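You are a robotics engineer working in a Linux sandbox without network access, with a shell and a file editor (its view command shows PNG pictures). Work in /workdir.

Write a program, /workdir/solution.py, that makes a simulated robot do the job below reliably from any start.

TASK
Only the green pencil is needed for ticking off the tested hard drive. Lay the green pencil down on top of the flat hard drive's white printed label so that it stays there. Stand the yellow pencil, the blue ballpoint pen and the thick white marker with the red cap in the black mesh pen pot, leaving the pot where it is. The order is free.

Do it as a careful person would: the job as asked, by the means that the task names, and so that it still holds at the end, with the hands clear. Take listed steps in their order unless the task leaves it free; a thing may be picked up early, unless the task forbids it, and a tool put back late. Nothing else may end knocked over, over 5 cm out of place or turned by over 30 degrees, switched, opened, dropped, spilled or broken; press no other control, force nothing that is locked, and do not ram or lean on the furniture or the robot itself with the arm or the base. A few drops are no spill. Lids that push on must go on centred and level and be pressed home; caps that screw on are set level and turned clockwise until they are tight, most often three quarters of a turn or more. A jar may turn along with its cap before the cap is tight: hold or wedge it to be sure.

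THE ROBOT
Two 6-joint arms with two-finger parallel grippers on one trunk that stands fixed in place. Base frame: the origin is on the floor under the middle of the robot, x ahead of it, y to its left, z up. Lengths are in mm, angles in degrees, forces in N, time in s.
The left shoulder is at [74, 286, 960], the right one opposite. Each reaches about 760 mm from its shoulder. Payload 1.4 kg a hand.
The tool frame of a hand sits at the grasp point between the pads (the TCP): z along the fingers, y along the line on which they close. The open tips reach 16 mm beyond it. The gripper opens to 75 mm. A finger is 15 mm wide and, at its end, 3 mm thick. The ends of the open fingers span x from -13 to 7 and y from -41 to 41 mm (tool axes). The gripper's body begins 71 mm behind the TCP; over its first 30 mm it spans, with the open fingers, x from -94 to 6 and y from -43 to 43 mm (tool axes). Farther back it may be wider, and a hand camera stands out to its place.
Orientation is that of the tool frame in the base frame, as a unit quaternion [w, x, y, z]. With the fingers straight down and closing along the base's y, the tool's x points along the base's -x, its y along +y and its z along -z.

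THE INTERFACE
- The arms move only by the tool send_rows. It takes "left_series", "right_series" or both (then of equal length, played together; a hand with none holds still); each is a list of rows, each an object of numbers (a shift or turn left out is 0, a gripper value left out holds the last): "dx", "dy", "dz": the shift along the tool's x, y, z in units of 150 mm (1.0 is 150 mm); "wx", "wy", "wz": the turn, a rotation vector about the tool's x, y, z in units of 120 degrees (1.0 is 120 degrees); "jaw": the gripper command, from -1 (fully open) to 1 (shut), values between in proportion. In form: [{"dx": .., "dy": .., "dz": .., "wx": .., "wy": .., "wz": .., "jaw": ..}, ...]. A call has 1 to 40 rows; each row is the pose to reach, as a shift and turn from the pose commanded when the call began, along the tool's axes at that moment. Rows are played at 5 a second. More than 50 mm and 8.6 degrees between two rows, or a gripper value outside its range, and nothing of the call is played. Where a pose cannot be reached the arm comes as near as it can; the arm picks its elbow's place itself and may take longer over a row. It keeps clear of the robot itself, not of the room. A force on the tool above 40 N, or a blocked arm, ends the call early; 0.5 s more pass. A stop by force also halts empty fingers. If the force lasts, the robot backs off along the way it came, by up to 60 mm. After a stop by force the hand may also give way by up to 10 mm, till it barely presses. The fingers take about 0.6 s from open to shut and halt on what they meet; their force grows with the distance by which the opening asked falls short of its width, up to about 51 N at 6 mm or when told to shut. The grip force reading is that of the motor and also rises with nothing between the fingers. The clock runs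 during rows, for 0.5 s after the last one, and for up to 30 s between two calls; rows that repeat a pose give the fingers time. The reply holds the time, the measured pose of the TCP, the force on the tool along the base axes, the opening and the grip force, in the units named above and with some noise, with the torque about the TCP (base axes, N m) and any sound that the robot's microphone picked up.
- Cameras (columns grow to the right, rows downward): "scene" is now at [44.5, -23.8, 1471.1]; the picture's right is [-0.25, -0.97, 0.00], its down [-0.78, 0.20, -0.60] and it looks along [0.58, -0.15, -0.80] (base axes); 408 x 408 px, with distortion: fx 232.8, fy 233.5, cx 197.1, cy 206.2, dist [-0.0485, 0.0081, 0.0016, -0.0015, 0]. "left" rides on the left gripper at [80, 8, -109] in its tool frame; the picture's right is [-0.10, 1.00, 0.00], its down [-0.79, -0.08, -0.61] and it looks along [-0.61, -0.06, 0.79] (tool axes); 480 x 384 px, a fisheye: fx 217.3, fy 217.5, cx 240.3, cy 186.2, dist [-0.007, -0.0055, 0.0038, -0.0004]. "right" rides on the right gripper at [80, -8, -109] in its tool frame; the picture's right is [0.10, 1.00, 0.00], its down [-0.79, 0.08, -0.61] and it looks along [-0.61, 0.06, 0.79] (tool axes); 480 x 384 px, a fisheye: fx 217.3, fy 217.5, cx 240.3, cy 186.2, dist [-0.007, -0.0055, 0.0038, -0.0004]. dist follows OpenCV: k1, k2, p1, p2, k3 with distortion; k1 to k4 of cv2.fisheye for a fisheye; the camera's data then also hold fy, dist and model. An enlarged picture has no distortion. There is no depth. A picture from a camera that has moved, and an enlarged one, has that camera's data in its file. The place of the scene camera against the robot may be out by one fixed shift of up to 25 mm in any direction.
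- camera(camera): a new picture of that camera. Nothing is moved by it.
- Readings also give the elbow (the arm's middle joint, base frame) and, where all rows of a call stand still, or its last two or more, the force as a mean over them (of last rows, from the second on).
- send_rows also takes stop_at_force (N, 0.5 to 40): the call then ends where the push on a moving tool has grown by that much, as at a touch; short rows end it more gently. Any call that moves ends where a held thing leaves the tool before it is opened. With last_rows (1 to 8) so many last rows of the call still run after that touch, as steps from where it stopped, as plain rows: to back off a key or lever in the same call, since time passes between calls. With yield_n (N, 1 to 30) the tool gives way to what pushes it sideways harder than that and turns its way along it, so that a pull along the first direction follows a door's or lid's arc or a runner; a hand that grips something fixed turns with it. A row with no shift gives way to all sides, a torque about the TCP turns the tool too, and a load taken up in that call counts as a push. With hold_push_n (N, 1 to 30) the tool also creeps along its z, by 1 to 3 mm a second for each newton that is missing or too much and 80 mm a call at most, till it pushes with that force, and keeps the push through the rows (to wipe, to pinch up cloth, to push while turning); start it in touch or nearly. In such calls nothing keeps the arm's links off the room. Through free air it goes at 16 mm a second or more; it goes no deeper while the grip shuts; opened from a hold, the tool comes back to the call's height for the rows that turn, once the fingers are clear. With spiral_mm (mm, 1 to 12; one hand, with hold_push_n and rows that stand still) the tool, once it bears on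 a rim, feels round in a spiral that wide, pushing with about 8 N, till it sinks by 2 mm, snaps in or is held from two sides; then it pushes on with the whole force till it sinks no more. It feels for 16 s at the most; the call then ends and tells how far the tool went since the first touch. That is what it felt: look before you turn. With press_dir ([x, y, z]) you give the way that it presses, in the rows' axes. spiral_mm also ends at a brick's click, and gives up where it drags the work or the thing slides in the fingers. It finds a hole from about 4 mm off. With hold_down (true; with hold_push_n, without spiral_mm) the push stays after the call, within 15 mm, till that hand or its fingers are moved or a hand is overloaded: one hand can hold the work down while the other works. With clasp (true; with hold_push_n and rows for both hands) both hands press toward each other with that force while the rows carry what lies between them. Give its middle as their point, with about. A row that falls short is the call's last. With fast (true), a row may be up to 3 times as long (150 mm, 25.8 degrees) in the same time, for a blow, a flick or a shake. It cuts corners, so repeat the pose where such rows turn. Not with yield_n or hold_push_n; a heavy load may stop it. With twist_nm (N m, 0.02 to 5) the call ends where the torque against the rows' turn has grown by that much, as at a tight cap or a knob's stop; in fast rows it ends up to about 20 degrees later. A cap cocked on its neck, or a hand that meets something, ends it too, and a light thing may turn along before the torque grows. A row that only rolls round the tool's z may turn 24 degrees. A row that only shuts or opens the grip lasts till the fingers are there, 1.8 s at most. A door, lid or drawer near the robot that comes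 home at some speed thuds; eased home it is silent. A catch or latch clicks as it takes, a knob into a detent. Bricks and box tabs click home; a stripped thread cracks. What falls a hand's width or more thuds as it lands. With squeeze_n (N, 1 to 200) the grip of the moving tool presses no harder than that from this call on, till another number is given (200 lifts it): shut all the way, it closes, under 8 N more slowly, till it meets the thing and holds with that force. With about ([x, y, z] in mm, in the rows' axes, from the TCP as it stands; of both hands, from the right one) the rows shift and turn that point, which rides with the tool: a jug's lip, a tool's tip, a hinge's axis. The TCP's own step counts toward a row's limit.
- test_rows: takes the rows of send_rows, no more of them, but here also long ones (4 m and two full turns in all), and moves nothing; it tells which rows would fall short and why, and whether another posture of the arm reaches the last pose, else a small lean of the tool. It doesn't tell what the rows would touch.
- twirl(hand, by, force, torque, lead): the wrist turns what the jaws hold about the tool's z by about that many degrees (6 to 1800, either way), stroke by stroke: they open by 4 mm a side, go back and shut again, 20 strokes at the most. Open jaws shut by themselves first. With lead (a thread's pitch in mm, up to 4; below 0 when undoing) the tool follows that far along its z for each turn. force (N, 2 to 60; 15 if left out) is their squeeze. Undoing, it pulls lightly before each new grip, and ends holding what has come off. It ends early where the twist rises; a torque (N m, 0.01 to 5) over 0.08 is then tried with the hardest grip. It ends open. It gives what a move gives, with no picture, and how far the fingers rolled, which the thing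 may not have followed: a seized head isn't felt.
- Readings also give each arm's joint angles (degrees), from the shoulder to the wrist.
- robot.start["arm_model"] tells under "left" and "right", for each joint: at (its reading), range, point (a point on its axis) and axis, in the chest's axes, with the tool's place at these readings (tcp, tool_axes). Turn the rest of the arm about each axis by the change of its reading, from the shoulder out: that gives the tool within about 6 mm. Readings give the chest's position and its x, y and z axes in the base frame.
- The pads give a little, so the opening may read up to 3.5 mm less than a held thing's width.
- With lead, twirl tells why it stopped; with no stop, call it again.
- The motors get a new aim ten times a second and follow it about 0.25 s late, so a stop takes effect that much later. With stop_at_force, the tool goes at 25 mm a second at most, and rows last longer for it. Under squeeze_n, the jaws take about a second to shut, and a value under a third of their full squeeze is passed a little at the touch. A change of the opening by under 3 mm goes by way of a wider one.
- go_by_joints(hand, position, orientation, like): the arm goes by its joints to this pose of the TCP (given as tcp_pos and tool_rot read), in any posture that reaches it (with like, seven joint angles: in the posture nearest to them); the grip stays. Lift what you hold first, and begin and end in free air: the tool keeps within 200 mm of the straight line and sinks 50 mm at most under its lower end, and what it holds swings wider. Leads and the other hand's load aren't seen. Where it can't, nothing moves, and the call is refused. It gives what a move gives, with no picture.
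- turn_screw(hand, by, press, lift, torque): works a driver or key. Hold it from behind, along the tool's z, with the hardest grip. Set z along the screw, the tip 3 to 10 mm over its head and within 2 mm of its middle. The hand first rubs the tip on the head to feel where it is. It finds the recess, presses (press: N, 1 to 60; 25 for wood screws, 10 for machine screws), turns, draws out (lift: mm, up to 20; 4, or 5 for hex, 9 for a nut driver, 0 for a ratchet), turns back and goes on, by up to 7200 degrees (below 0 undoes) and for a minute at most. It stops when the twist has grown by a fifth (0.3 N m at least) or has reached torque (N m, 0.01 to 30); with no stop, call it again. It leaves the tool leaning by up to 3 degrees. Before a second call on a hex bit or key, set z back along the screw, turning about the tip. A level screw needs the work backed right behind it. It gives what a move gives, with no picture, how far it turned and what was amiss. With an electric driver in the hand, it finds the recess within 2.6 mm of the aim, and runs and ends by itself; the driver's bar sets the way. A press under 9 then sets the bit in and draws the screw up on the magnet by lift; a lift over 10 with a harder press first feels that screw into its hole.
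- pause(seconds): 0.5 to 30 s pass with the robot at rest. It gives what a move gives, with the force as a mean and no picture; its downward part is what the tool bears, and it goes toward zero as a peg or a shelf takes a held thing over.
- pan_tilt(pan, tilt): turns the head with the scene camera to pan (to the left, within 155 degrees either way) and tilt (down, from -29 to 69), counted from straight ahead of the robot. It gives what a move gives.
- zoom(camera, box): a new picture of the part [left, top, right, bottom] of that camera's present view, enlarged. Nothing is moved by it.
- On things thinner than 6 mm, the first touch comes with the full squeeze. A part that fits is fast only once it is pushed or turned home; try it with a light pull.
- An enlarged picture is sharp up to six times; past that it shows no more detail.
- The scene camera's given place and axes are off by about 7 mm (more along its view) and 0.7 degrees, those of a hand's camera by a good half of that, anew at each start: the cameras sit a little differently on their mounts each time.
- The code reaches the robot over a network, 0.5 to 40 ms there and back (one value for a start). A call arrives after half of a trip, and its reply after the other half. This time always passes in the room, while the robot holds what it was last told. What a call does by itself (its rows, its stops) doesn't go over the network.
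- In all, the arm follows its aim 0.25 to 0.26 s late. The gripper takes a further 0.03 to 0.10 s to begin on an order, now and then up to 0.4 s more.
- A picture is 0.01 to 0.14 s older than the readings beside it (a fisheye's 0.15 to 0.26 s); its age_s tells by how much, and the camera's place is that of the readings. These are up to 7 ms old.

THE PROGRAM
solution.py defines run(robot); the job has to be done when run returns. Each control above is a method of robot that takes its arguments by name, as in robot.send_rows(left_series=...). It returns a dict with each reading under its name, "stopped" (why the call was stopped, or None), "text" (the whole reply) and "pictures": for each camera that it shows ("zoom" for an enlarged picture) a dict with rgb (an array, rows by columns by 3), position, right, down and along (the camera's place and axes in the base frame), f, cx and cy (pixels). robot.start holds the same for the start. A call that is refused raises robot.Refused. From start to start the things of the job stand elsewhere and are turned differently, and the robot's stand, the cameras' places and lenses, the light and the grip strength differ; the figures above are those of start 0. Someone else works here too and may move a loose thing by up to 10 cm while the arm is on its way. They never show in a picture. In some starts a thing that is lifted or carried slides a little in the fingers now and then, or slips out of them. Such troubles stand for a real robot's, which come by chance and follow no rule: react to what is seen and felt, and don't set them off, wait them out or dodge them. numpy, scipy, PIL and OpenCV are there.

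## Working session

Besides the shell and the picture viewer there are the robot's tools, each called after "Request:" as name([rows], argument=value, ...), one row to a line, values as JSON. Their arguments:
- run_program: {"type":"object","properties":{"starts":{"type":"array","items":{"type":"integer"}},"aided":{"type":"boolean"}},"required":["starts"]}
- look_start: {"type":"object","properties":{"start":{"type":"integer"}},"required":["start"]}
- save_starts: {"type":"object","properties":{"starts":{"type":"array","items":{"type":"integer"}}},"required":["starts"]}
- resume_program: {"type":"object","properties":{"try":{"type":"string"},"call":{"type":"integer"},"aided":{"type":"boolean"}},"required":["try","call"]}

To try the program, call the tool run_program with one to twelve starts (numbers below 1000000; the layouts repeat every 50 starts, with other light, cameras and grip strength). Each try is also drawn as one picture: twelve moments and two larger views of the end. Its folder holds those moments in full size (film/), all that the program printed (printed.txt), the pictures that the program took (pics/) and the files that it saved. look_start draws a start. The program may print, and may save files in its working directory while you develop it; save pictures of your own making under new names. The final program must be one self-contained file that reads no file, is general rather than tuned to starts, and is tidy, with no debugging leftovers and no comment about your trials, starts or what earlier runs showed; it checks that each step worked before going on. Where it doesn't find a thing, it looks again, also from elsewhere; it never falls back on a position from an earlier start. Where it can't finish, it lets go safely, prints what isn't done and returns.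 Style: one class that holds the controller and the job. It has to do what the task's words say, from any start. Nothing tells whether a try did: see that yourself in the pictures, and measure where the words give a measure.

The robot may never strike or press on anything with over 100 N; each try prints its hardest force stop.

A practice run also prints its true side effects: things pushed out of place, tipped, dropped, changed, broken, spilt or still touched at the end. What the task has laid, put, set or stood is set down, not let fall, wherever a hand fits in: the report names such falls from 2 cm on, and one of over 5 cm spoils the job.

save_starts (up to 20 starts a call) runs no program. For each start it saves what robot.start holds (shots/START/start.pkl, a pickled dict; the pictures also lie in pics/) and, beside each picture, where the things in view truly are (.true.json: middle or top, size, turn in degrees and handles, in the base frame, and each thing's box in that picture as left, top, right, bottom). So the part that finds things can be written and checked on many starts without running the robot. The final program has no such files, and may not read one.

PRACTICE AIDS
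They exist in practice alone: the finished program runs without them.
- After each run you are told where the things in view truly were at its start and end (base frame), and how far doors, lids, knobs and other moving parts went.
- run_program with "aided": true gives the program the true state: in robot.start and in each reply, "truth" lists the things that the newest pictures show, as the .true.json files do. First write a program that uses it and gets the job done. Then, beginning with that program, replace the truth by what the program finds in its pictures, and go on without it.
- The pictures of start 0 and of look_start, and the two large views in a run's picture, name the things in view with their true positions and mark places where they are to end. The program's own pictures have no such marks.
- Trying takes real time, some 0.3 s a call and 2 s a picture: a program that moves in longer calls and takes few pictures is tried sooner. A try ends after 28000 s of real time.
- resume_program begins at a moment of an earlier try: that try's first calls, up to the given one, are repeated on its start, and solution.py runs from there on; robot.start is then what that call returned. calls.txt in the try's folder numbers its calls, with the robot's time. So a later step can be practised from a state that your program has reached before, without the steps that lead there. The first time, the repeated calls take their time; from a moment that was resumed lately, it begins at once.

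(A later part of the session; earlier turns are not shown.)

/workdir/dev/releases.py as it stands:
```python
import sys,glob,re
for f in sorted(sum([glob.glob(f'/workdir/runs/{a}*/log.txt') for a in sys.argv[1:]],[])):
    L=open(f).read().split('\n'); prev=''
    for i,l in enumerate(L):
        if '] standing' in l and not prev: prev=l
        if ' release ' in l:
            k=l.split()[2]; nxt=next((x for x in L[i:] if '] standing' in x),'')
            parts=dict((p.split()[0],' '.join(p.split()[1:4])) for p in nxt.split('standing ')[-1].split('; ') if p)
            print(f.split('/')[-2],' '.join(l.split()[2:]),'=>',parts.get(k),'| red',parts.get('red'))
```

Request:
run_program(starts=[212,200,203,207,209,214,216,218,221,223,226,229])

```text
start 212: the program ran to its end; ended at 535 s after 342 calls; force stops 0; side effects: none; picture: runs/029_start212/film.png
truly, at the start (base frame, mm): pencil middle [464.0, -281.0, 764.0], turned -136.0 degrees; hard drive middle [596.0, -171.0, 764.0], turned 94.0 degrees; pencil middle [449.0, 84.0, 764.0], turned -24.0 degrees; pot of pens top [567.0, -27.0, 764.0], turned 168.0 degrees; pen middle [433.0, -120.0, 765.0], turned -167.0 degrees; marker pen middle [456.0, 233.0, 769.0], turned -74.0 degrees; pen middle [557.0, 0.0, 835.0], turned -72.0 degrees; pen pot middle [567.0, -27.0, 809.0], turned 168.0 degrees; pen middle [575.0, -54.0, 835.0], turned 104.0 degrees; laptop fan wheel middle [449.0, -654.0, 785.0], turned to 0.0 degrees (shut 0.0, open 360.0); memory module middle [646.0, 212.0, 765.0], turned -90.0 degrees; antistatic tray middle [665.0, 210.0, 767.0], turned -90.0 degrees; memory module middle [684.0, 206.0, 765.0], turned -90.0 degrees; solder reel middle [588.0, -568.0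, 793.0], turned -90.0 degrees; rechargeable cell middle [666.0, -86.0, 767.0], turned -82.0 degrees; memory module middle [443.0, -790.0, 782.0], turned -96.0 degrees
truly, at the end (base frame, mm): pencil middle [596.0, -165.0, 772.0], turned -116.0 degrees; hard drive middle [596.0, -171.0, 764.0], turned 94.0 degrees; pencil middle [586.0, -2.0, 850.0], turned -118.0 degrees; pot of pens top [567.0, -27.0, 764.0], turned 168.0 degrees; pen middle [591.0, -33.0, 832.0], turned 147.0 degrees; marker pen middle [553.0, -32.0, 831.0], turned 20.0 degrees; cleaning swab middle [635.0, 462.0, 763.0], turned -87.0 degrees; solder reel middle [588.0, -568.0, 793.0], turned -90.0 degrees; flux remover beaker middle [735.0, 452.0, 823.0], turned -90.0 degrees; caddy screw middle [542.0, -632.0, 790.0], turned to 0.0 degrees (shut 0.0, open 720.0); laptop fan wheel middle [449.0, -654.0, 785.0], turned to 0.0 degrees (shut 0.0, open 360.0); dust brush middle [624.0, -392.0, 765.0], turned 90.0 degrees; green circuit board middle [666.0, 348.0, 765.0], turned -71.0 degrees
truly, parts that move: laptop fan wheel turns from 0 (shut) to 360 (open) degrees: 0 at the start, 0 to 0 on the way, 0 at the end; first control key slides from 0 (shut) to 3 (open) mm: -0 at the start, -0 to -0 on the way, -0 at the end; menu key slides from 0 (shut) to 3 (open) mm: -0 at the start, -0 to -0 on the way, -0 at the end; alt key slides from 0 (shut) to 3 (open) mm: -0 at the start, -0 to -0 on the way, -0 at the end; caddy screw turns from 0 (shut) to 720 (open) degrees: 0 at the start, 0 to 0 on the way, 0 at the end; caddy screw turns from 0 (shut) to 720 (open) degrees: 0 at the start, 0 to 0 on the way, 0 at the end; first contact spring slides from 0 (shut) to 2 (open) mm: -0 at the start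, -0 to -0 on the way, -0 at the end; second contact spring slides from 0 (shut) to 2 (open) mm: -0 at the start, -0 to -0 on the way, -0 at the end
[342] Done.

start 200: the program ran to its end; ended at 630 s after 412 calls; force stops 0; side effects: none; picture: runs/029_start200/film.png
truly, at the start (base frame, mm): pencil middle [415.0, -151.0, 764.0], turned 88.0 degrees; hard drive middle [597.0, -298.0, 764.0], turned 80.0 degrees; pencil middle [433.0, 26.0, 764.0], turned -63.0 degrees; pot of pens top [571.0, 38.0, 764.0], turned 174.0 degrees; pen middle [505.0, -141.0, 765.0], turned 154.0 degrees; marker pen middle [580.0, 158.0, 769.0], turned 16.0 degrees; pen middle [558.0, 64.0, 835.0], turned -66.0 degrees; pen middle [582.0, 12.0, 835.0], turned 110.0 degrees; pen pot middle [571.0, 38.0, 809.0], turned 174.0 degrees; rechargeable cell middle [716.0, -136.0, 767.0], turned -82.0 degrees; rechargeable cell middle [728.0, -169.0, 767.0], turned -113.0 degrees; memory module middle [696.0, 162.0, 765.0], turned -90.0 degrees
truly, at the end (base frame, mm): pencil middle [598.0, -296.0, 772.0], turned -115.0 degrees; hard drive middle [596.0, -297.0, 764.0], turned 80.0 degrees; pencil middle [595.0, 57.0, 850.0], turned 43.0 degrees; pot of pens top [571.0, 38.0, 764.0], turned 174.0 degrees; pen middle [592.0, 29.0, 832.0], turned 158.0 degrees; marker pen middle [556.0, 27.0, 831.0], turned -9.0 degrees; cleaning swab middle [685.0, 412.0, 763.0], turned -87.0 degrees; flux remover beaker middle [785.0, 402.0, 823.0], turned -90.0 degrees
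truly, parts that move: memory test key slides from 0 (shut) to 2 (open) mm: -0 at the start, -0 to -0 on the way, -0 at the end; first contact spring slides from 0 (shut) to 2 (open) mm: -0 at the start, -0 to -0 on the way, -0 at the end; second contact spring slides from 0 (shut) to 2 (open) mm: -0 at the start, -0 to -0 on the way, -0 at the end; clone key slides from 0 (shut) to 2 (open) mm: -0 at the start, -0 to -0 on the way, -0 at the end; drive dock switch turns from -12 (shut) to 12 (open) degrees: -12 at the start, -12 to -12 on the way, -12 at the end; first control key slides from 0 (shut) to 3 (open) mm: -0 at the start, -0 to -0 on the way, -0 at the end
[412] Done.

start 203: the program ran to its end; ended at 439 s after 277 calls; force stops 0; side effects: none; picture: runs/029_start203/film.png
truly, at the start (base frame, mm): pencil middle [451.0, -193.0, 764.0], turned 83.0 degrees; hard drive middle [561.0, -191.0, 764.0], turned -143.0 degrees; pencil middle [431.0, 151.0, 764.0], turned -94.0 degrees; pot of pens top [621.0, 68.0, 764.0], turned -47.0 degrees; pen middle [533.0, -36.0, 765.0], turned 93.0 degrees; marker pen middle [499.0, 340.0, 769.0], turned -51.0 degrees; laptop fan wheel middle [499.0, -654.0, 785.0], turned to 0.0 degrees (shut 0.0, open 360.0); pen middle [614.0, 40.0, 835.0], turned 73.0 degrees; pen middle [630.0, 95.0, 835.0], turned -111.0 degrees; pen pot middle [621.0, 68.0, 809.0], turned -47.0 degrees; solder reel middle [638.0, -568.0, 793.0], turned -90.0 degrees; memory module middle [493.0, -790.0, 782.0], turned -96.0 degrees; memory module middle [503.0, -791.0, 786.0], turned -96.0 degrees
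truly, at the end (base frame, mm): pencil middle [525.0, -266.0, 772.0], turned 35.0 degrees; hard drive middle [529.0, -263.0, 764.0], turned -146.0 degrees; pencil middle [643.0, 44.0, 849.0], turned 141.0 degrees; pot of pens top [621.0, 68.0, 764.0], turned -47.0 degrees; pen middle [645.0, 72.0, 833.0], turned -167.0 degrees; marker pen middle [605.0, 72.0, 831.0], turned -64.0 degrees; battery lock slider middle [459.0, -631.0, 791.0], slid to 0.0 (shut 0.0, open 3.0); laptop fan wheel middle [499.0, -654.0, 785.0], turned to 0.0 degrees (shut 0.0, open 360.0); solder reel middle [638.0, -568.0, 793.0], turned -90.0 degrees; caddy screw middle [592.0, -632.0, 790.0], turned to 0.0 degrees (shut 0.0, open 720.0)
truly, parts that move: laptop fan wheel turns from 0 (shut) to 360 (open) degrees: 0 at the start, 0 to 0 on the way, 0 at the end; caddy screw turns from 0 (shut) to 720 (open) degrees: 0 at the start, 0 to 0 on the way, 0 at the end; memory test key slides from 0 (shut) to 2 (open) mm: -0 at the start, -0 to -0 on the way, -0 at the end; brass wool slides from 0 (shut) to 11 (open) mm: -0 at the start, -0 to -0 on the way, -0 at the end; second contact spring slides from 0 (shut) to 2 (open) mm: -0 at the start, -0 to -0 on the way, -0 at the end; first contact spring slides from 0 (shut) to 2 (open) mm: -0 at the start, -0 to -0 on the way, -0 at the end; clone key slides from 0 (shut) to 2 (open) mm: -0 at the start, -0 to -0 on the way, -0 at the end; drive dock switch turns from -12 (shut) to 12 (open) degrees: -12 at the start, -12 to -12 on the way, -12 at the end
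[277] Done.

start 207: the program ran to its end; ended at 586 s after 374 calls; force stops 0; side effects: none; picture: runs/029_start207/film.png
truly, at the start (base frame, mm): pencil middle [394.0, -183.0, 764.0], turned 98.0 degrees; hard drive middle [518.0, -289.0, 764.0], turned 147.0 degrees; pencil middle [436.0, 57.0, 764.0], turned 0.0 degrees; pot of pens top [540.0, 136.0, 764.0], turned 151.0 degrees; pen middle [481.0, -34.0, 765.0], turned 85.0 degrees; marker pen middle [492.0, 330.0, 769.0], turned 77.0 degrees; pen middle [539.0, 165.0, 835.0], turned -89.0 degrees; pen middle [540.0, 108.0, 835.0], turned 87.0 degrees; pen pot middle [540.0, 136.0, 809.0], turned 151.0 degrees; memory module middle [646.0, 212.0, 765.0], turned -90.0 degrees; laptop fan wheel middle [449.0, -654.0, 785.0], turned to 0.0 degrees (shut 0.0, open 360.0); antistatic tray middle [665.0, 210.0, 767.0], turned -90.0 degrees; memory module middle [684.0, 206.0, 765.0], turned -90.0 degrees; green circuit board middle [666.0, 348.0, 765.0], turned -71.0 degrees; solder reel middle [588.0, -568.0, 793.0], turned -90.0 degrees; cleaning swab middle [635.0, 462.0, 763.0], turned -87.0 degrees
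truly, at the end (base frame, mm): pencil middle [516.0, -289.0, 772.0], turned 148.0 degrees; hard drive middle [518.0, -289.0, 764.0], turned 147.0 degrees; pencil middle [566.0, 117.0, 850.0], turned 134.0 degrees; pot of pens top [540.0, 136.0, 764.0], turned 151.0 degrees; pen middle [566.0, 138.0, 833.0], turned 173.0 degrees; marker pen middle [525.0, 141.0, 831.0], turned 38.0 degrees; solder reel middle [588.0, -568.0, 793.0], turned -90.0 degrees; caddy screw middle [542.0, -632.0, 790.0], turned to 0.0 degrees (shut 0.0, open 720.0); laptop fan wheel middle [449.0, -654.0, 785.0], turned to 0.0 degrees (shut 0.0, open 360.0); dust brush middle [624.0, -392.0, 765.0], turned 90.0 degrees; caddy screw middle [605.0, -639.0, 790.0], turned to 0.0 degrees (shut 0.0, open 720.0); cleaning swab middle [635.0, 462.0, 763.0], turned -87.0 degrees; pen middle [539.0, 164.0, 834.0], turned -90.0 degrees; card reader middle [626.0, -590.0, 764.0], turned 77.0 degrees
truly, parts that move: laptop fan wheel turns from 0 (shut) to 360 (open) degrees: 0 at the start, 0 to 0 on the way, 0 at the end; first control key slides from 0 (shut) to 3 (open) mm: -0 at the start, -0 to -0 on the way, -0 at the end; caddy screw turns from 0 (shut) to 720 (open) degrees: 0 at the start, 0 to 0 on the way, 0 at the end; caddy screw turns from 0 (shut) to 720 (open) degrees: 0 at the start, 0 to 0 on the way, 0 at the end; menu key slides from 0 (shut) to 3 (open) mm: -0 at the start, -0 to -0 on the way, -0 at the end; alt key slides from 0 (shut) to 3 (open) mm: -0 at the start, -0 to -0 on the way, -0 at the end; memory test key slides from 0 (shut) to 2 (open) mm: -0 at the start, -0 to -0 on the way, -0 at the end; second contact spring slides from 0 (shut) to 2 (open) mm: -0 at the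 start, -0 to -0 on the way, -0 at the end
[374] Done.

start 209: the program ran to its end; ended at 468 s after 295 calls; force stops 0; side effects: none; picture: runs/029_start209/film.png
truly, at the start (base frame, mm): pencil middle [398.0, -101.0, 764.0], turned 115.0 degrees; hard drive middle [583.0, -171.0, 764.0], turned -79.0 degrees; pencil middle [389.0, 84.0, 764.0], turned 70.0 degrees; pot of pens top [594.0, -10.0, 764.0], turned 81.0 degrees; pen middle [471.0, -143.0, 765.0], turned 99.0 degrees; marker pen middle [428.0, 242.0, 769.0], turned 28.0 degrees; pen middle [567.0, -19.0, 835.0], turned 17.0 degrees; pen pot middle [594.0, -10.0, 809.0], turned 81.0 degrees; pen middle [620.0, 1.0, 835.0], turned -159.0 degrees; rechargeable cell middle [666.0, -86.0, 767.0], turned -82.0 degrees; rechargeable cell middle [678.0, -119.0, 767.0], turned -113.0 degrees
truly, at the end (base frame, mm): pencil middle [581.0, -171.0, 772.0], turned 87.0 degrees; hard drive middle [579.0, -170.0, 764.0], turned -79.0 degrees; pencil middle [600.0, -25.0, 835.0], turned 94.0 degrees; pot of pens top [594.0, -10.0, 764.0], turned 81.0 degrees; pen middle [590.0, -32.0, 832.0], turned 66.0 degrees; marker pen middle [584.0, 6.0, 831.0], turned -85.0 degrees; solder reel middle [588.0, -568.0, 793.0], turned -90.0 degrees; caddy screw middle [542.0, -632.0, 790.0], turned to 0.0 degrees (shut 0.0, open 720.0); laptop fan wheel middle [449.0, -654.0, 785.0], turned to 0.0 degrees (shut 0.0, open 360.0)
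truly, parts that move: battery lock slider slides from 0 (shut) to 3 (open) mm: 0 at the start, 0 to 0 on the way, 0 at the end; laptop fan wheel turns from 0 (shut) to 360 (open) degrees: 0 at the start, 0 to 0 on the way, 0 at the end; caddy screw turns from 0 (shut) to 720 (open) degrees: 0 at the start, 0 to 0 on the way, 0 at the end; first contact spring slides from 0 (shut) to 2 (open) mm: -0 at the start, -0 to -0 on the way, -0 at the end; second contact spring slides from 0 (shut) to 2 (open) mm: -0 at the start, -0 to -0 on the way, -0 at the end; brass wool slides from 0 (shut) to 11 (open) mm: -0 at the start, -0 to -0 on the way, -0 at the end; memory test key slides from 0 (shut) to 2 (open) mm: -0 at the start, -0 to -0 on the way, -0 at the end; drive dock switch turns from -12 (shut) to 12 (open) degrees: -12 at the start, -12 to -12 on the way, -12 at the end
[218] Trying again: the left hand has lost the yellow pencil
[295] Done.

start 214: the program ran to its end; ended at 608 s after 390 calls; force stops 0; side effects: none; picture: runs/029_start214/film.png
truly, at the start (base frame, mm): pencil middle [540.0, -275.0, 764.0], turned -129.0 degrees; hard drive middle [590.0, -60.0, 764.0], turned -39.0 degrees; pencil middle [478.0, 144.0, 764.0], turned 86.0 degrees; pot of pens top [606.0, 118.0, 764.0], turned -178.0 degrees; pen middle [589.0, 37.0, 765.0], turned 178.0 degrees; marker pen middle [536.0, 375.0, 769.0], turned -175.0 degrees; pen middle [590.0, 142.0, 835.0], turned -58.0 degrees; pen pot middle [606.0, 118.0, 809.0], turned -178.0 degrees; pen middle [620.0, 94.0, 835.0], turned 118.0 degrees; memory module middle [696.0, 212.0, 765.0], turned -90.0 degrees; antistatic tray middle [715.0, 210.0, 767.0], turned -90.0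 degrees; memory module middle [734.0, 206.0, 765.0], turned -90.0 degrees; green circuit board middle [716.0, 348.0, 765.0], turned -71.0 degrees; cleaning swab middle [685.0, 462.0, 763.0], turned -87.0 degrees; rechargeable cell middle [716.0, -86.0, 767.0], turned -82.0 degrees; rechargeable cell middle [728.0, -119.0, 767.0], turned -113.0 degrees
truly, at the end (base frame, mm): pencil middle [542.0, -68.0, 772.0], turned -54.0 degrees; hard drive middle [533.0, -66.0, 764.0], turned -40.0 degrees; pencil middle [614.0, 148.0, 850.0], turned -107.0 degrees; pen middle [628.0, 125.0, 833.0], turned -168.0 degrees; marker pen middle [593.0, 106.0, 831.0], turned 3.0 degrees; solder reel middle [638.0, -568.0, 793.0], turned -90.0 degrees; caddy screw middle [592.0, -632.0, 790.0], turned to 0.0 degrees (shut 0.0, open 720.0); laptop fan wheel middle [499.0, -654.0, 785.0], turned to 0.0 degrees (shut 0.0, open 360.0); dust brush middle [674.0, -391.0, 765.0], turned 90.0 degrees; caddy screw middle [655.0, -639.0, 790.0], turned to 0.0 degrees (shut 0.0, open 720.0); card reader middle [676.0, -590.0, 764.0], turned 77.0 degrees; space key middle [711.0, -583.0, 776.0], slid to -0.0 (shut 0.0, open 3.0); drive caddy middle [617.0, -694.0, 785.0], turned -96.0 degrees; blue power board middle [730.0, -330.0, 779.0], turned -90.0 degrees
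truly, parts that move: laptop fan wheel turns from 0 (shut) to 360 (open) degrees: 0 at the start, 0 to 0 on the way, 0 at the end; first control key slides from 0 (shut) to 3 (open) mm: -0 at the start, -0 to -0 on the way, -0 at the end; alt key slides from 0 (shut) to 3 (open) mm: -0 at the start, -0 to -0 on the way, -0 at the end; space key slides from 0 (shut) to 3 (open) mm: -0 at the start, -0 to -0 on the way, -0 at the end; caddy screw turns from 0 (shut) to 720 (open) degrees: 0 at the start, 0 to 0 on the way, 0 at the end; caddy screw turns from 0 (shut) to 720 (open) degrees: 0 at the start, 0 to 0 on the way, 0 at the end; menu key slides from 0 (shut) to 3 (open) mm: -0 at the start, -0 to -0 on the way, -0 at the end; first shift key slides from 0 (shut) to 3 (open) mm: -0 at the start, -0 to -0 on the way, -0 at the end
[390] Done.

start 216: the program ran to its end; ended at 529 s after 335 calls; force stops 0; side effects: none; picture: runs/029_start216/film.png
truly, at the start (base frame, mm): pencil middle [396.0, -130.0, 764.0], turned 130.0 degrees; hard drive middle [544.0, -200.0, 764.0], turned -178.0 degrees; pencil middle [410.0, 94.0, 764.0], turned 58.0 degrees; pot of pens top [525.0, 192.0, 764.0], turned 89.0 degrees; pen middle [547.0, -79.0, 765.0], turned -101.0 degrees; marker pen middle [472.0, 323.0, 769.0], turned -108.0 degrees; pen middle [500.0, 179.0, 835.0], turned 25.0 degrees; pen pot middle [525.0, 192.0, 809.0], turned 89.0 degrees; pen middle [549.0, 207.0, 835.0], turned -151.0 degrees; laptop fan wheel middle [449.0, -654.0, 785.0], turned to 0.0 degrees (shut 0.0, open 360.0); memory module middle [646.0, 212.0, 765.0], turned -90.0 degrees; solder reel middle [588.0, -568.0, 793.0], turned -90.0 degrees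; antistatic tray middle [665.0, 210.0, 767.0], turned -90.0 degrees; dust brush middle [624.0, -392.0, 765.0], turned 90.0 degrees; memory module middle [684.0, 206.0, 765.0], turned -90.0 degrees; memory module middle [443.0, -790.0, 782.0], turned -96.0 degrees
truly, at the end (base frame, mm): pencil middle [542.0, -200.0, 772.0], turned -170.0 degrees; hard drive middle [544.0, -200.0, 764.0], turned -178.0 degrees; pencil middle [524.0, 161.0, 849.0], turned 78.0 degrees; pot of pens top [525.0, 192.0, 764.0], turned 89.0 degrees; pen middle [544.0, 177.0, 833.0], turned 137.0 degrees; marker pen middle [524.0, 209.0, 831.0], turned -72.0 degrees; pen middle [550.0, 207.0, 834.0], turned -151.0 degrees; pen middle [500.0, 179.0, 835.0], turned 25.0 degrees; solder reel middle [588.0, -568.0, 793.0], turned -90.0 degrees; caddy screw middle [542.0, -632.0, 790.0], turned to 0.0 degrees (shut 0.0, open 720.0); cleaning swab middle [635.0, 462.0, 763.0], turned -87.0 degrees; flux remover beaker middle [735.0, 452.0, 823.0], turned -90.0 degrees; laptop fan wheel middle [449.0, -654.0, 785.0], turned to 0.0 degrees (shut 0.0, open 360.0); dust brush middle [624.0, -392.0, 765.0], turned 90.0 degrees; caddy screw middle [605.0, -639.0, 790.0], turned to 0.0 degrees (shut 0.0, open 720.0); pen pot middle [525.0, 192.0, 809.0], turned 89.0 degrees
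truly, parts that move: laptop fan wheel turns from 0 (shut) to 360 (open) degrees: 0 at the start, 0 to 0 on the way, 0 at the end; caddy screw turns from 0 (shut) to 720 (open) degrees: 0 at the start, 0 to 0 on the way, 0 at the end; caddy screw turns from 0 (shut) to 720 (open) degrees: 0 at the start, 0 to 0 on the way, 0 at the end; memory test key slides from 0 (shut) to 2 (open) mm: -0 at the start, -0 to -0 on the way, -0 at the end; second contact spring slides from 0 (shut) to 2 (open) mm: -0 at the start, -0 to -0 on the way, -0 at the end; brass wool slides from 0 (shut) to 11 (open) mm: -0 at the start, -0 to -0 on the way, -0 at the end; caps lock key slides from 0 (shut) to 3 (open) mm: -0 at the start, -0 to -0 on the way, -0 at the end; space key slides from 0 (shut) to 3 (open) mm: -0 at the start, -0 to -0 on the way, -0 at the end
[335] Done.

start 218: the program ran to its end; ended at 580 s after 376 calls; force stops 0; side effects: none; picture: runs/029_start218/film.png
truly, at the start (base frame, mm): pencil middle [466.0, -205.0, 764.0], turned -69.0 degrees; hard drive middle [571.0, -227.0, 764.0], turned 88.0 degrees; pencil middle [423.0, -9.0, 764.0], turned 84.0 degrees; pot of pens top [641.0, 53.0, 764.0], turned 176.0 degrees; pen middle [551.0, -58.0, 765.0], turned -22.0 degrees; marker pen middle [506.0, 320.0, 769.0], turned 12.0 degrees; pen middle [627.0, 78.0, 835.0], turned -64.0 degrees; pen pot middle [641.0, 53.0, 809.0], turned 176.0 degrees; pen middle [653.0, 27.0, 835.0], turned 112.0 degrees; laptop fan wheel middle [499.0, -654.0, 785.0], turned to 0.0 degrees (shut 0.0, open 360.0); memory module middle [696.0, 212.0, 765.0], turned -90.0 degrees; solder reel middle [638.0, -568.0, 793.0], turned -90.0 degrees
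truly, at the end (base frame, mm): pencil middle [572.0, -224.0, 772.0], turned 82.0 degrees; hard drive middle [570.0, -227.0, 764.0], turned 88.0 degrees; pencil middle [643.0, 36.0, 835.0], turned 69.0 degrees; pen middle [652.0, 68.0, 829.0], turned -129.0 degrees; marker pen middle [620.0, 61.0, 830.0], turned -70.0 degrees; battery lock slider middle [459.0, -631.0, 791.0], slid to 0.0 (shut 0.0, open 3.0); laptop fan wheel middle [499.0, -654.0, 785.0], turned to 0.0 degrees (shut 0.0, open 360.0); solder reel middle [638.0, -568.0, 793.0], turned -90.0 degrees; caddy screw middle [592.0, -632.0, 790.0], turned to 0.0 degrees (shut 0.0, open 720.0)
truly, parts that move: laptop fan wheel turns from 0 (shut) to 360 (open) degrees: 0 at the start, 0 to 0 on the way, 0 at the end; battery lock slider slides from 0 (shut) to 3 (open) mm: 0 at the start, 0 to 0 on the way, 0 at the end; caddy screw turns from 0 (shut) to 720 (open) degrees: 0 at the start, 0 to 0 on the way, 0 at the end; memory test key slides from 0 (shut) to 2 (open) mm: -0 at the start, -0 to -0 on the way, -0 at the end; brass wool slides from 0 (shut) to 11 (open) mm: -0 at the start, -0 to -0 on the way, -0 at the end; first contact spring slides from 0 (shut) to 2 (open) mm: -0 at the start, -0 to -0 on the way, -0 at the end; second contact spring slides from 0 (shut) to 2 (open) mm: -0 at the start, -0 to -0 on the way, -0 at the end; clone key slides from 0 (shut) to 2 (open) mm: -0 at the start, -0 to -0 on the way, -0 at the end
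[376] Done.

start 221: the program ran to its end; ended at 472 s after 288 calls; force stops 0; side effects: none; picture: runs/029_start221/film.png
truly, at the start (base frame, mm): pencil middle [378.0, -218.0, 764.0], turned -66.0 degrees; hard drive middle [520.0, -232.0, 764.0], turned 85.0 degrees; pencil middle [376.0, 126.0, 764.0], turned -91.0 degrees; pot of pens top [580.0, 36.0, 764.0], turned 109.0 degrees; pen middle [462.0, -68.0, 765.0], turned 100.0 degrees; marker pen middle [459.0, 202.0, 769.0], turned -90.0 degrees; pen middle [561.0, 15.0, 835.0], turned 45.0 degrees; pen middle [598.0, 58.0, 835.0], turned -131.0 degrees; pen pot middle [580.0, 36.0, 809.0], turned 109.0 degrees; memory module middle [646.0, 212.0, 765.0], turned -90.0 degrees; antistatic tray middle [665.0, 210.0, 767.0], turned -90.0 degrees; rechargeable cell middle [666.0, -86.0, 767.0], turned -82.0 degrees; memory module middle [684.0, 206.0, 765.0], turned -90.0 degrees; rechargeable cell middle [678.0, -119.0, 767.0], turned -113.0 degrees
truly, at the end (base frame, mm): pencil middle [519.0, -228.0, 772.0], turned 84.0 degrees; hard drive middle [520.0, -232.0, 764.0], turned 85.0 degrees; pencil middle [586.0, 6.0, 849.0], turned 95.0 degrees; pot of pens top [580.0, 36.0, 764.0], turned 109.0 degrees; pen middle [598.0, 20.0, 833.0], turned 131.0 degrees; marker pen middle [568.0, 46.0, 831.0], turned -49.0 degrees; cleaning swab middle [635.0, 462.0, 763.0], turned -87.0 degrees; flux remover beaker middle [735.0, 452.0, 823.0], turned -90.0 degrees; green circuit board middle [666.0, 348.0, 765.0], turned -71.0 degrees; solder reel middle [588.0, -568.0, 793.0], turned -90.0 degrees; caddy screw middle [542.0, -632.0, 790.0], turned to 0.0 degrees (shut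 0.0, open 720.0); laptop fan wheel middle [449.0, -654.0, 785.0], turned to 0.0 degrees (shut 0.0, open 360.0)
truly, parts that move: battery lock slider slides from 0 (shut) to 3 (open) mm: 0 at the start, 0 to 0 on the way, 0 at the end; laptop fan wheel turns from 0 (shut) to 360 (open) degrees: 0 at the start, 0 to 0 on the way, 0 at the end; caddy screw turns from 0 (shut) to 720 (open) degrees: 0 at the start, 0 to 0 on the way, 0 at the end; memory test key slides from 0 (shut) to 2 (open) mm: -0 at the start, -0 to -0 on the way, -0 at the end; first contact spring slides from 0 (shut) to 2 (open) mm: -0 at the start, -0 to -0 on the way, -0 at the end; second contact spring slides from 0 (shut) to 2 (open) mm: -0 at the start, -0 to -0 on the way, -0 at the end; clone key slides from 0 (shut) to 2 (open) mm: -0 at the start, -0 to -0 on the way, -0 at the end; brass wool slides from 0 (shut) to 11 (open) mm: -0 at the start, -0 to -0 on the way, -0 at the end
[288] Done.

start 223: the program ran to its end; ended at 577 s after 377 calls; force stops 0; side effects: none; picture: runs/029_start223/film.png
truly, at the start (base frame, mm): pencil middle [462.0, -199.0, 764.0], turned 61.0 degrees; hard drive middle [591.0, -207.0, 764.0], turned 50.0 degrees; pencil middle [447.0, 4.0, 764.0], turned 64.0 degrees; pot of pens top [597.0, 104.0, 764.0], turned -12.0 degrees; pen middle [610.0, -56.0, 765.0], turned 126.0 degrees; marker pen middle [533.0, 366.0, 769.0], turned 164.0 degrees; laptop fan wheel middle [499.0, -654.0, 785.0], turned to 0.0 degrees (shut 0.0, open 360.0); pen middle [589.0, 131.0, 835.0], turned -76.0 degrees; pen middle [607.0, 77.0, 835.0], turned 108.0 degrees; pen pot middle [597.0, 104.0, 809.0], turned -12.0 degrees;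 solder reel middle [638.0, -568.0, 793.0], turned -90.0 degrees; memory module middle [493.0, -790.0, 782.0], turned -96.0 degrees; memory module middle [503.0, -791.0, 786.0], turned -96.0 degrees; drive caddy middle [616.0, -694.0, 785.0], turned -96.0 degrees; laptop lid middle [534.0, -784.0, 764.0], turned to -0.0 degrees (shut 0.0, open 130.0); laptop middle [533.0, -784.0, 780.0], turned -96.0 degrees
truly, at the end (base frame, mm): pencil middle [594.0, -205.0, 772.0], turned 35.0 degrees; hard drive middle [591.0, -207.0, 764.0], turned 50.0 degrees; pencil middle [629.0, 100.0, 850.0], turned 171.0 degrees; pot of pens top [597.0, 104.0, 764.0], turned -12.0 degrees; pen middle [610.0, 121.0, 832.0], turned -125.0 degrees; marker pen middle [579.0, 92.0, 831.0], turned 17.0 degrees; battery lock slider middle [459.0, -631.0, 791.0], slid to 0.0 (shut 0.0, open 3.0); solder reel middle [638.0, -568.0, 793.0], turned -90.0 degrees; laptop fan wheel middle [499.0, -654.0, 785.0], turned to 0.0 degrees (shut 0.0, open 360.0); caddy screw middle [592.0, -632.0, 790.0], turned to 0.0 degrees (shut 0.0, open 720.0); dust brush middle [674.0, -392.0, 765.0], turned 90.0 degrees
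truly, parts that move: laptop fan wheel turns from 0 (shut) to 360 (open) degrees: 0 at the start, 0 to 0 on the way, 0 at the end; laptop lid turns from 0 (shut) to 130 (open) degrees: -0 at the start, -0 to -0 on the way, -0 at the end; battery lock slider slides from 0 (shut) to 3 (open) mm: 0 at the start, 0 to 0 on the way, 0 at the end; caddy screw turns from 0 (shut) to 720 (open) degrees: 0 at the start, 0 to 0 on the way, 0 at the end; caddy screw turns from 0 (shut) to 720 (open) degrees: 0 at the start, 0 to 0 on the way, 0 at the end; caddy screw turns from 0 (shut) to 720 (open) degrees: 0 at the start, 0 to 0 on the way, 0 at the end; memory test key slides from 0 (shut) to 2 (open) mm: -0 at the start, -0 to -0 on the way, -0 at the end; brass wool slides from 0 (shut) to 11 (open) mm: -0 at the start, -0 to -0 on the way, -0 at the end
[377] Done.

start 226: the program ran to its end; ended at 572 s after 372 calls; force stops 0; side effects: pot of pens pen6 was pushed out of place; picture: runs/029_start226/film.png
truly, at the start (base frame, mm): pencil middle [497.0, -325.0, 764.0], turned -4.0 degrees; hard drive middle [548.0, -237.0, 764.0], turned -164.0 degrees; pencil middle [434.0, 31.0, 764.0], turned -82.0 degrees; pot of pens top [525.0, 49.0, 764.0], turned -73.0 degrees; pen middle [566.0, -70.0, 765.0], turned 169.0 degrees; marker pen middle [536.0, 301.0, 769.0], turned -156.0 degrees; battery lock slider middle [459.0, -681.0, 791.0], slid to 0.0 (shut 0.0, open 3.0); pen middle [506.0, 27.0, 835.0], turned 47.0 degrees; laptop fan wheel middle [499.0, -704.0, 785.0], turned to 0.0 degrees (shut 0.0, open 360.0); pen middle [545.0, 69.0, 835.0], turned -137.0 degrees; pen pot middle [525.0, 49.0, 809.0], turned -73.0 degrees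; solder reel middle [638.0, -618.0, 793.0], turned -90.0 degrees; memory module middle [493.0, -840.0, 782.0], turned -96.0 degrees; memory module middle [503.0, -841.0, 786.0], turned -96.0 degrees; drive caddy middle [616.0, -744.0, 785.0], turned -96.0 degrees; laptop lid middle [534.0, -834.0, 764.0], turned to -0.0 degrees (shut 0.0, open 130.0)
truly, at the end (base frame, mm): pencil middle [543.0, -236.0, 772.0], turned 16.0 degrees; hard drive middle [548.0, -238.0, 764.0], turned -164.0 degrees; pencil middle [503.0, 27.0, 849.0], turned -140.0 degrees; pot of pens top [526.0, 48.0, 764.0], turned -72.0 degrees; pen middle [530.0, 34.0, 824.0], turned 36.0 degrees; marker pen middle [517.0, 63.0, 831.0], turned 4.0 degrees; dust brush middle [674.0, -442.0, 765.0], turned 90.0 degrees; solder reel middle [638.0, -618.0, 793.0], turned -90.0 degrees
truly, parts that move: battery lock slider slides from 0 (shut) to 3 (open) mm: 0 at the start, 0 to 0 on the way, 0 at the end; laptop fan wheel turns from 0 (shut) to 360 (open) degrees: 0 at the start, 0 to 0 on the way, 0 at the end; laptop lid turns from 0 (shut) to 130 (open) degrees: -0 at the start, -0 to -0 on the way, -0 at the end; caddy screw turns from 0 (shut) to 720 (open) degrees: 0 at the start, 0 to 0 on the way, 0 at the end; memory test key slides from 0 (shut) to 2 (open) mm: -0 at the start, -0 to -0 on the way, -0 at the end; brass wool slides from 0 (shut) to 11 (open) mm: -0 at the start, -0 to -0 on the way, -0 at the end; second contact spring slides from 0 (shut) to 2 (open) mm: -0 at the start, -0 to -0 on the way, -0 at the end; first contact spring slides from 0 (shut) to 2 (open) mm: -0 at the start, -0 to -0 on the way, -0 at the end
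[372] Done.

start 229: the program ran to its end; ended at 523 s after 324 calls; force stops 0; side effects: none; picture: runs/029_start229/film.png
truly, at the start (base frame, mm): pencil middle [390.0, -355.0, 764.0], turned -77.0 degrees; hard drive middle [547.0, -265.0, 764.0], turned -119.0 degrees; pencil middle [412.0, 79.0, 764.0], turned 67.0 degrees; pot of pens top [543.0, 23.0, 764.0], turned -56.0 degrees; pen middle [515.0, -140.0, 765.0], turned -153.0 degrees; marker pen middle [541.0, 296.0, 769.0], turned -120.0 degrees; pen middle [531.0, -3.0, 835.0], turned 64.0 degrees; pen pot middle [543.0, 23.0, 809.0], turned -56.0 degrees; pen middle [556.0, 48.0, 835.0], turned -120.0 degrees; rechargeable cell middle [666.0, -136.0, 767.0], turned -82.0 degrees; rechargeable cell middle [678.0, -169.0, 767.0], turned -113.0 degrees; dust brush middle [624.0, -442.0, 765.0], turned 90.0 degrees; iron cord middle [720.0, -255.0, 771.0]; blue power board middle [680.0, -380.0, 779.0], turned -90.0 degrees; board holder middle [680.0, -380.0, 770.0], turned -90.0 degrees
truly, at the end (base frame, mm): pencil middle [546.0, -269.0, 772.0], turned -112.0 degrees; hard drive middle [544.0, -264.0, 764.0], turned -120.0 degrees; pencil middle [574.0, 24.0, 849.0], turned 159.0 degrees; pot of pens top [543.0, 23.0, 764.0], turned -56.0 degrees; pen middle [563.0, 11.0, 833.0], turned 157.0 degrees; marker pen middle [532.0, 30.0, 831.0], turned -50.0 degrees; dust brush middle [624.0, -442.0, 765.0], turned 90.0 degrees; solder reel middle [588.0, -618.0, 793.0], turned -90.0 degrees; first control key middle [674.0, -522.0, 776.0], slid to -0.0 (shut 0.0, open 3.0); blue power board middle [680.0, -380.0, 779.0], turned -90.0 degrees; menu key middle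 [671.0, -546.0, 776.0], slid to -0.0 (shut 0.0, open 3.0); alt key middle [668.0, -569.0, 776.0], slid to -0.0 (shut 0.0, open 3.0); board holder middle [680.0, -380.0, 770.0], turned -90.0 degrees; cleaning swab middle [635.0, 412.0, 763.0], turned -87.0 degrees; flux remover beaker middle [735.0, 402.0, 823.0], turned -90.0 degrees; laptop fan wheel middle [449.0, -704.0, 785.0], turned to 0.0 degrees (shut 0.0, open 360.0)
truly, parts that move: first control key slides from 0 (shut) to 3 (open) mm: -0 at the start, -0 to -0 on the way, -0 at the end; menu key slides from 0 (shut) to 3 (open) mm: -0 at the start, -0 to -0 on the way, -0 at the end; alt key slides from 0 (shut) to 3 (open) mm: -0 at the start, -0 to -0 on the way, -0 at the end; battery lock slider slides from 0 (shut) to 3 (open) mm: 0 at the start, 0 to 0 on the way, 0 at the end; backslash key slides from 0 (shut) to 3 (open) mm: -0 at the start, -0 to -0 on the way, -0 at the end; first shift key slides from 0 (shut) to 3 (open) mm: -0 at the start, -0 to -0 on the way, -0 at the end; memory test key slides from 0 (shut) to 2 (open) mm: -0 at the start, -0 to -0 on the way, -0 at the end; brass wool slides from 0 (shut) to 11 (open) mm: -0 at the start, -0 to -0 on the way, -0 at the end
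[42] Trying again: the right hand has lost the blue ballpoint pen
[324] Done.
```

```bash
cd /workdir; cat runs/029_start226/log.txt | cut -c1-220 | head -120; ls runs/029_start226 runs/029_start226/film; python dev/releases.py 029 2>&1 | tail -50
```

```text
[15] mount left [1.4 0.4 1. ]
[16] mount right [-2.2 -2.5 12.3]
[16] survey lift 8 pot [526.9  45.5 760. ] label 0.9 {'blue': 0.9, 'marker': 0.91, 'yellow': 0.82, 'green': 0.88} 10s
[19]   look left [-3.1 -7.4  1.8 -2.4 -2.8  2. ] d [0. 0. 0. 0. 0. 0.]
[22]   look right [ 1.9 -9.8 -4.7  0.7  1.8  1.6] d [0. 0. 0. 0. 0. 0.]
[23] standing red 0.90 21@-141>32@-131 7deg ; black 0.31 20@44>31@44 7deg 
[25] PLAN blue right 1 pitch -20.0 restage 7s
[28]   look right [  1.1 -12.3  -4.4   0.1   3.4   1.4] d [-0.8 -2.5  0.3 -0.6  1.6 -0.1]
[28]   seen blue 0.90 [ 2.2 -0.6  0. ] -0.3
[42] touch [3.7 2.2 0.8] [ 0.3 -0.9  0.4] F [1.8, 0.5, 2.2] lag 7.9
[43] grip 8.2 33.1
[47]   look right [ 5.5 -4.4  2.5 -0.7  4.6 -0.2] d [ 4.4  7.9  6.9 -0.9  1.2 -1.6]
[57] touch [3.1 0.4 4.5] [ 0.4 -0.5  0.2] F [2.4, 0.6, 5.4] lag 5.6
[72] survey lift 8 pot [526.9  45.5 760. ] label 0.9 {'blue': 0.83, 'marker': 0.91, 'yellow': 0.82, 'green': 0.89} 6s
[72] PLAN blue right 1 pitch 10.0  4s
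[75]   look right [  1.7 -11.7  -2.6   0.2   3.3   0.9] d [-3.8 -7.3 -5.1  1.  -1.3  1.1]
[75]   seen blue 0.86 [0.3 0.1 0. ] 0.9
[85] touch [0.5 0.6 1.3] [ 0.2 -0.4  0. ] F [-1.3, 0.0, 3.3] lag 7.2
[86] grip 11.2 23.1
[87]   insertion cost 0.0 gap 11 az 86 tilt 93 way [ 0.  -0.1  1. ]
[92]   look left [-2.2 -0.6  2.6 -0.4 -2.7  1.5] d [ 0.9  6.8  0.9  2.   0.1 -0.5]
[95]   look left [ -0.7 -14.6  -1.5  -2.3  -2.6   1.8] d [  1.5 -14.1  -4.1  -1.9   0.1   0.3]
[96] held blue 0.48 [0.57, 0.42, 0.47] shift [-0.   1.  -5.6] 2.4deg 
[96]   insertion cost 0.4 gap 12 az 86 tilt 95 way [ 0.  -0.1  1. ]
[114] touch [1.2 0.3 2.7] [ 0.2 -1.  -0. ] F [-0.8, -0.7, 1.6] lag 3.9
[114]   release blue 4@-21>26@-68 14deg 
[130] survey lift 8 pot [526.9  45.5 760. ] label 0.9 {'marker': 0.91, 'yellow': 0.82, 'green': 0.89} 4s
[133]   look left [-2.2 -4.8  1.2 -1.7 -2.9  1.7] d [-1.5  9.8  2.7  0.6 -0.2 -0.1]
[136]   look right [  2.  -12.7  -4.8  -0.2   2.8   1.5] d [ 0.3 -1.1 -2.2 -0.4 -0.5  0.6]
[137] standing black 0.31 20@44>31@44 7deg ; red 0.86 21@-141>32@-131 7deg ; blue 0.58 18@-16>33@-70 16deg 
[139] PLAN marker left 1 pitch 0.0 restage 6s
[142]   look left [-0.7 -3.8 -1.6 -0.6 -3.7  2. ] d [ 1.6  1.1 -2.8  1.1 -0.9  0.3]
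[142]   seen marker 0.87 [1.9 0.7 0. ] -0.2
[155] touch [ 2.2  0.6 -0.1] [ 0.  -0.5 -0.1] F [-2.6, -0.9, 3.2] lag 10.3
[156] grip 19.1 21.5
[160]   look left [ 1.2 -2.5 -0.  -0.4 -3.7  2.2] d [1.8 1.2 1.6 0.2 0.  0.1]
[172] touch [ 2.7 -1.2 -0.8] [-0.2 -0.6  0.1] F [-0.9, -0.1, 3.5] lag 8.1
[187] survey lift 8 pot [526.9  45.5 760. ] label 0.9 {'marker': 0.94, 'yellow': 0.82, 'green': 0.88} 6s
[187] PLAN marker left -1 pitch 0.0  3s
[190]   look left [-2.8 -6.6 -0.3 -1.6 -3.9  1.9] d [-4.  -4.1 -0.3 -1.2 -0.1 -0.2]
[190]   seen marker 0.89 [-0.5 -4.9  0. ] 0.6
[202] touch [ 0.4  0.7 -1.9] [ 0.3  0.4 -0. ] F [-2.9, -0.5, 2.7] lag 8.0
[203] grip 17.2 25.4
[204]   insertion cost 0.1 gap 10 az -52 tilt 91 way [-0.  0.  1.]
[209]   look right [ 2.7 -8.3 -4.3  0.7  1.9  1.3] d [ 0.7  4.5  0.5  0.9 -0.9 -0.2]
[212]   look right [ 2.4 -9.8 -4.5 -0.4  2.7  1.7] d [-0.3 -1.6 -0.2 -1.1  0.8  0.4]
[213] held marker 0.63 [0.62, 0.49, 0.75] shift [-14.6   2.4  12.9] 3.5deg 
[213]   insertion cost 4.1 gap 8 az -52 tilt 92 way [-0.  0.  1.]
[233] touch [ 0.1  0.2 -5.5] [ 0.1 -0.7  0.1] F [-1.6, 0.8, -0.5] lag 2.4
[233]   release marker 18@132>21@135 2deg 
[249] survey lift 8 pot [526.9  45.5 760. ] label 0.9 {'yellow': 0.82, 'green': 0.89} 4s
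[252]   look left [-2.9 -5.4 -0.  -2.1 -2.8  1.7] d [-0.1  1.2  0.3 -0.5  1.1 -0.2]
[255]   look right [  1.5 -11.4  -5.   -0.3   2.2   1.6] d [-1.  -1.5 -0.4  0.2 -0.5 -0.1]
[256] standing black 0.31 20@44>31@44 7deg ; red 0.69 32@7>31@-174 34deg ; blue 0.48 33@-6>31@-120 29deg ; marker 0.58 21@140>17@118 5deg 
[258] PLAN yellow right -1 pitch 20.0  2s
[261]   look right [  4.1 -13.1  -1.9   0.9   2.4   1. ] d [ 2.6 -1.7  3.   1.2  0.2 -0.6]
[261]   seen yellow 0.93 [0.1 0.6 0. ] 0.3
[272] touch [-2.5 -0.1 -2.4] [-0.3  0.2  0.3] F [-2.8, -1.2, 2.5] lag 7.3
[273] grip 6.1 27.2
[274]   insertion cost 0.0 gap 14 az 79 tilt 74 way [-0. -0.  1.]
[280]   look left [-2.7 -2.5  2.6 -1.  -2.9  1.8] d [ 0.2  2.9  2.7  1.1 -0.2  0.1]
[283]   look left [ -3.3 -10.3   5.9  -3.2  -2.4   1.7] d [-0.6 -7.8  3.2 -2.1  0.5 -0.1]
[284] held yellow 0.73 [0.82, 0.57, 0.83] shift [-1.9  2.9 -7.4] 2.4deg 
[284]   insertion cost 0.7 gap 16 az 79 tilt 76 way [-0. -0.  1.]
[303] touch [ 2.2 -0.2 -3.2] [ 0.1 -0.2 -0.3] F [-1.2, -0.5, 1.3] lag 6.6
[303]   release yellow 16@-138>26@-141 6deg 
[319] survey lift 8 pot [526.9  45.5 760. ] label 0.9 {'green': 0.89} 4s
[322]   look left [-3.4 -6.9  0.6 -2.1 -2.8  2.1] d [-0.1  3.4 -5.3  1.  -0.4  0.4]
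[325]   look right [  1.8 -10.5  -6.2  -0.1   2.    1.8] d [-2.3  2.6 -4.2 -1.  -0.4  0.7]
[326] standing black 0.31 20@44>31@44 7deg ; red 0.66 32@7>31@-174 34deg ; blue 0.42 32@-29>32@-113 25deg ; marker 0.55 21@140>17@118 5deg ; yellow 0.60 16@-133>32@-136 10deg 
[328] PLAN green right -1 pitch -10.0  0s
[331]   look right [ 0.8 -4.4 -0.3  1.9  2.2  1.3] d [-0.9  6.1  5.9  2.   0.2 -0.4]
[331]   seen green 0.94 [-1.6  0.1  0. ] -0.8
[342] touch [-0.3  0.7  0.6] [ 0.1 -0.3  0.2] F [-5.8, -1.1, 4.1] lag 8.3
[343] grip 6.3 25.2
[347]   look right [ 1.3 -8.3 -0.3  1.1  2.2  1.1] d [ 0.5 -3.9 -0.  -0.8 -0.  -0.2]
[347]   seen label 0.33 [ 0.  -0.8  0. ] 0.47
[357] touch [1.9 1.7 0.8] [ 0.1 -0.1  0.2] F [-0.5, 0.3, 2.6] lag 7.2
[372] survey lift 8 pot [526.9  45.5 760. ] label 0.68 {'green': 0.89} 5s
[372] PRINT Done.
runs/029_start226:
calls.txt
dbg_023_pot.jpg
dbg_028_look.jpg
dbg_047_look.jpg
dbg_075_look.jpg
dbg_096_held.jpg
dbg_137_pot.jpg
dbg_142_look.jpg
dbg_160_look.jpg
dbg_190_look.jpg
dbg_213_held.jpg
dbg_256_pot.jpg
dbg_261_look.jpg
dbg_284_held.jpg
dbg_326_pot.jpg
dbg_331_look.jpg
dbg_347_look.jpg
film
film.png
log.txt
pics
printed.txt
rec.pkl
solution.py

runs/029_start226/film:
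00_0s.png
01_27s.png
02_62s.png
03_95s.png
04_122s.png
05_162s.png
06_198s.png
07_249s.png
08_301s.png
09_402s.png
10_494s.png
11_572s.png
029_start200 blue 4@2>27@-0 14deg => 0.58 4@-90>32@-25 18deg | red 0.80 17@120>32@115 9deg
029_start200 marker 17@-143>20@-150 2deg => 0.60 21@-136>19@-142 2deg | red 0.77 17@120>32@115 9deg
029_start200 yellow 20@40>30@41 6deg => 0.71 15@43>32@40 10deg | red 0.81 17@120>32@115 9deg
029_start203 blue 5@23>21@9 10deg => 0.60 6@15>31@9 15deg | red 0.90 24@-104>32@-106 5deg
029_start203 marker 16@168>19@168 2deg => 0.61 24@169>18@169 4deg | red 0.78 24@-104>32@-106 5deg
029_start203 yellow 21@-43>29@-45 5deg => 0.69 21@-49>33@-47 7deg | red 0.76 24@-104>32@-106 5deg
029_start207 blue 7@-24>22@-14 9deg => 0.57 9@0>30@-3 13deg | red 0.89 20@86>32@89 7deg
029_start207 marker 20@158>22@158 1deg => 0.60 20@171>16@163 3deg | red 0.76 20@86>32@89 7deg
029_start207 yellow 21@-38>29@-41 5deg => 0.68 20@-32>32@-39 7deg | red 0.77 22@97>32@91 7deg
029_start209 blue 3@-25>25@-104 14deg => 0.70 7@-40>32@-100 17deg | red 0.87 22@16>32@18 6deg
029_start209 marker 17@125>20@128 2deg => 0.55 16@130>17@116 3deg | red 0.72 22@16>32@18 6deg
029_start212 blue 6@-4>28@-5 13deg => 0.59 6@51>32@-21 18deg | red 0.83 18@114>32@108 8deg
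029_start212 marker 17@-148>20@-153 2deg => 0.66 15@-164>16@-159 1deg | red 0.79 18@114>32@108 8deg
029_start212 yellow 24@48>32@51 5deg => 0.58 24@48>32@51 5deg | red 0.80 18@114>32@108 8deg
029_start214 blue 5@-5>27@10 13deg => 0.77 5@38>28@15 14deg | red 0.83 18@135>32@122 9deg
029_start214 marker 17@-144>20@-147 2deg => 0.62 20@-137>17@-134 2deg | red 0.75 18@135>32@122 9deg
029_start214 yellow 18@71>27@71 5deg => 0.54 22@77>32@74 6deg | red 0.65 18@135>32@122 9deg
029_start216 blue 4@-7>26@-35 14deg => 0.75 6@-16>32@-38 16deg | red 0.89 20@31>32@28 7deg
029_start216 marker 16@105>19@113 2deg => 0.70 16@99>16@104 1deg | red 0.82 20@31>32@28 7deg
029_start216 yellow 19@-83>28@-87 5deg => 0.72 15@-80>33@-93 11deg | red 0.80 20@31>32@28 7deg
029_start218 blue 3@27>26@47 14deg => 0.76 2@69>30@59 17deg | red 0.85 17@118>31@117 9deg
029_start218 marker 18@-141>20@-146 2deg => 0.75 19@-145>21@-141 1deg | red 0.84 17@118>31@117 9deg
029_start218 yellow 19@3>27@5 5deg => 0.48 36@55>33@-96 35deg | red 0.65 18@116>31@114 8deg
029_start221 blue 4@-6>23@-13 12deg => 0.67 5@-10>33@-43 17deg | red 0.92 19@60>32@51 8deg
029_start221 marker 18@144>21@145 2deg => 0.67 19@145>18@142 1deg | red 0.82 19@60>32@51 8deg
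029_start221 yellow 18@-73>27@-76 5deg => 0.54 17@-68>32@-79 10deg | red 0.90 19@60>32@51 8deg
029_start223 blue 1@17>25@35 14deg => 0.75 1@0>30@55 17deg | red 0.95 18@-71>31@-73 8deg
029_start223 marker 19@-158>21@-160 1deg => 0.65 30@-146>22@-148 5deg | red 0.79 18@-71>31@-73 8deg
029_start223 yellow 21@-5>29@-6 5deg => 0.43 24@-8>33@-7 6deg | red 0.74 18@-71>31@-73 8deg
029_start226 blue 4@-21>26@-68 14deg => 0.58 18@-16>33@-70 16deg | red 0.86 21@-141>32@-131 7deg
029_start226 marker 18@132>21@135 2deg => 0.58 21@140>17@118 5deg | red 0.69 32@7>31@-174 34deg
029_start226 yellow 16@-138>26@-141 6deg => 0.60 16@-133>32@-136 10deg | red 0.66 32@7>31@-174 34deg
029_start229 blue 3@-13>20@-28 10deg => 0.58 6@-71>31@-32 16deg | red 0.89 23@-119>33@-116 6deg
029_start229 marker 16@162>20@162 2deg => 0.54 16@160>15@152 1deg | red 0.74 23@-119>33@-116 6deg
029_start229 yellow 16@13>26@9 6deg => 0.45 16@24>32@0 11deg | red 0.77 23@-119>33@-116 6deg
```

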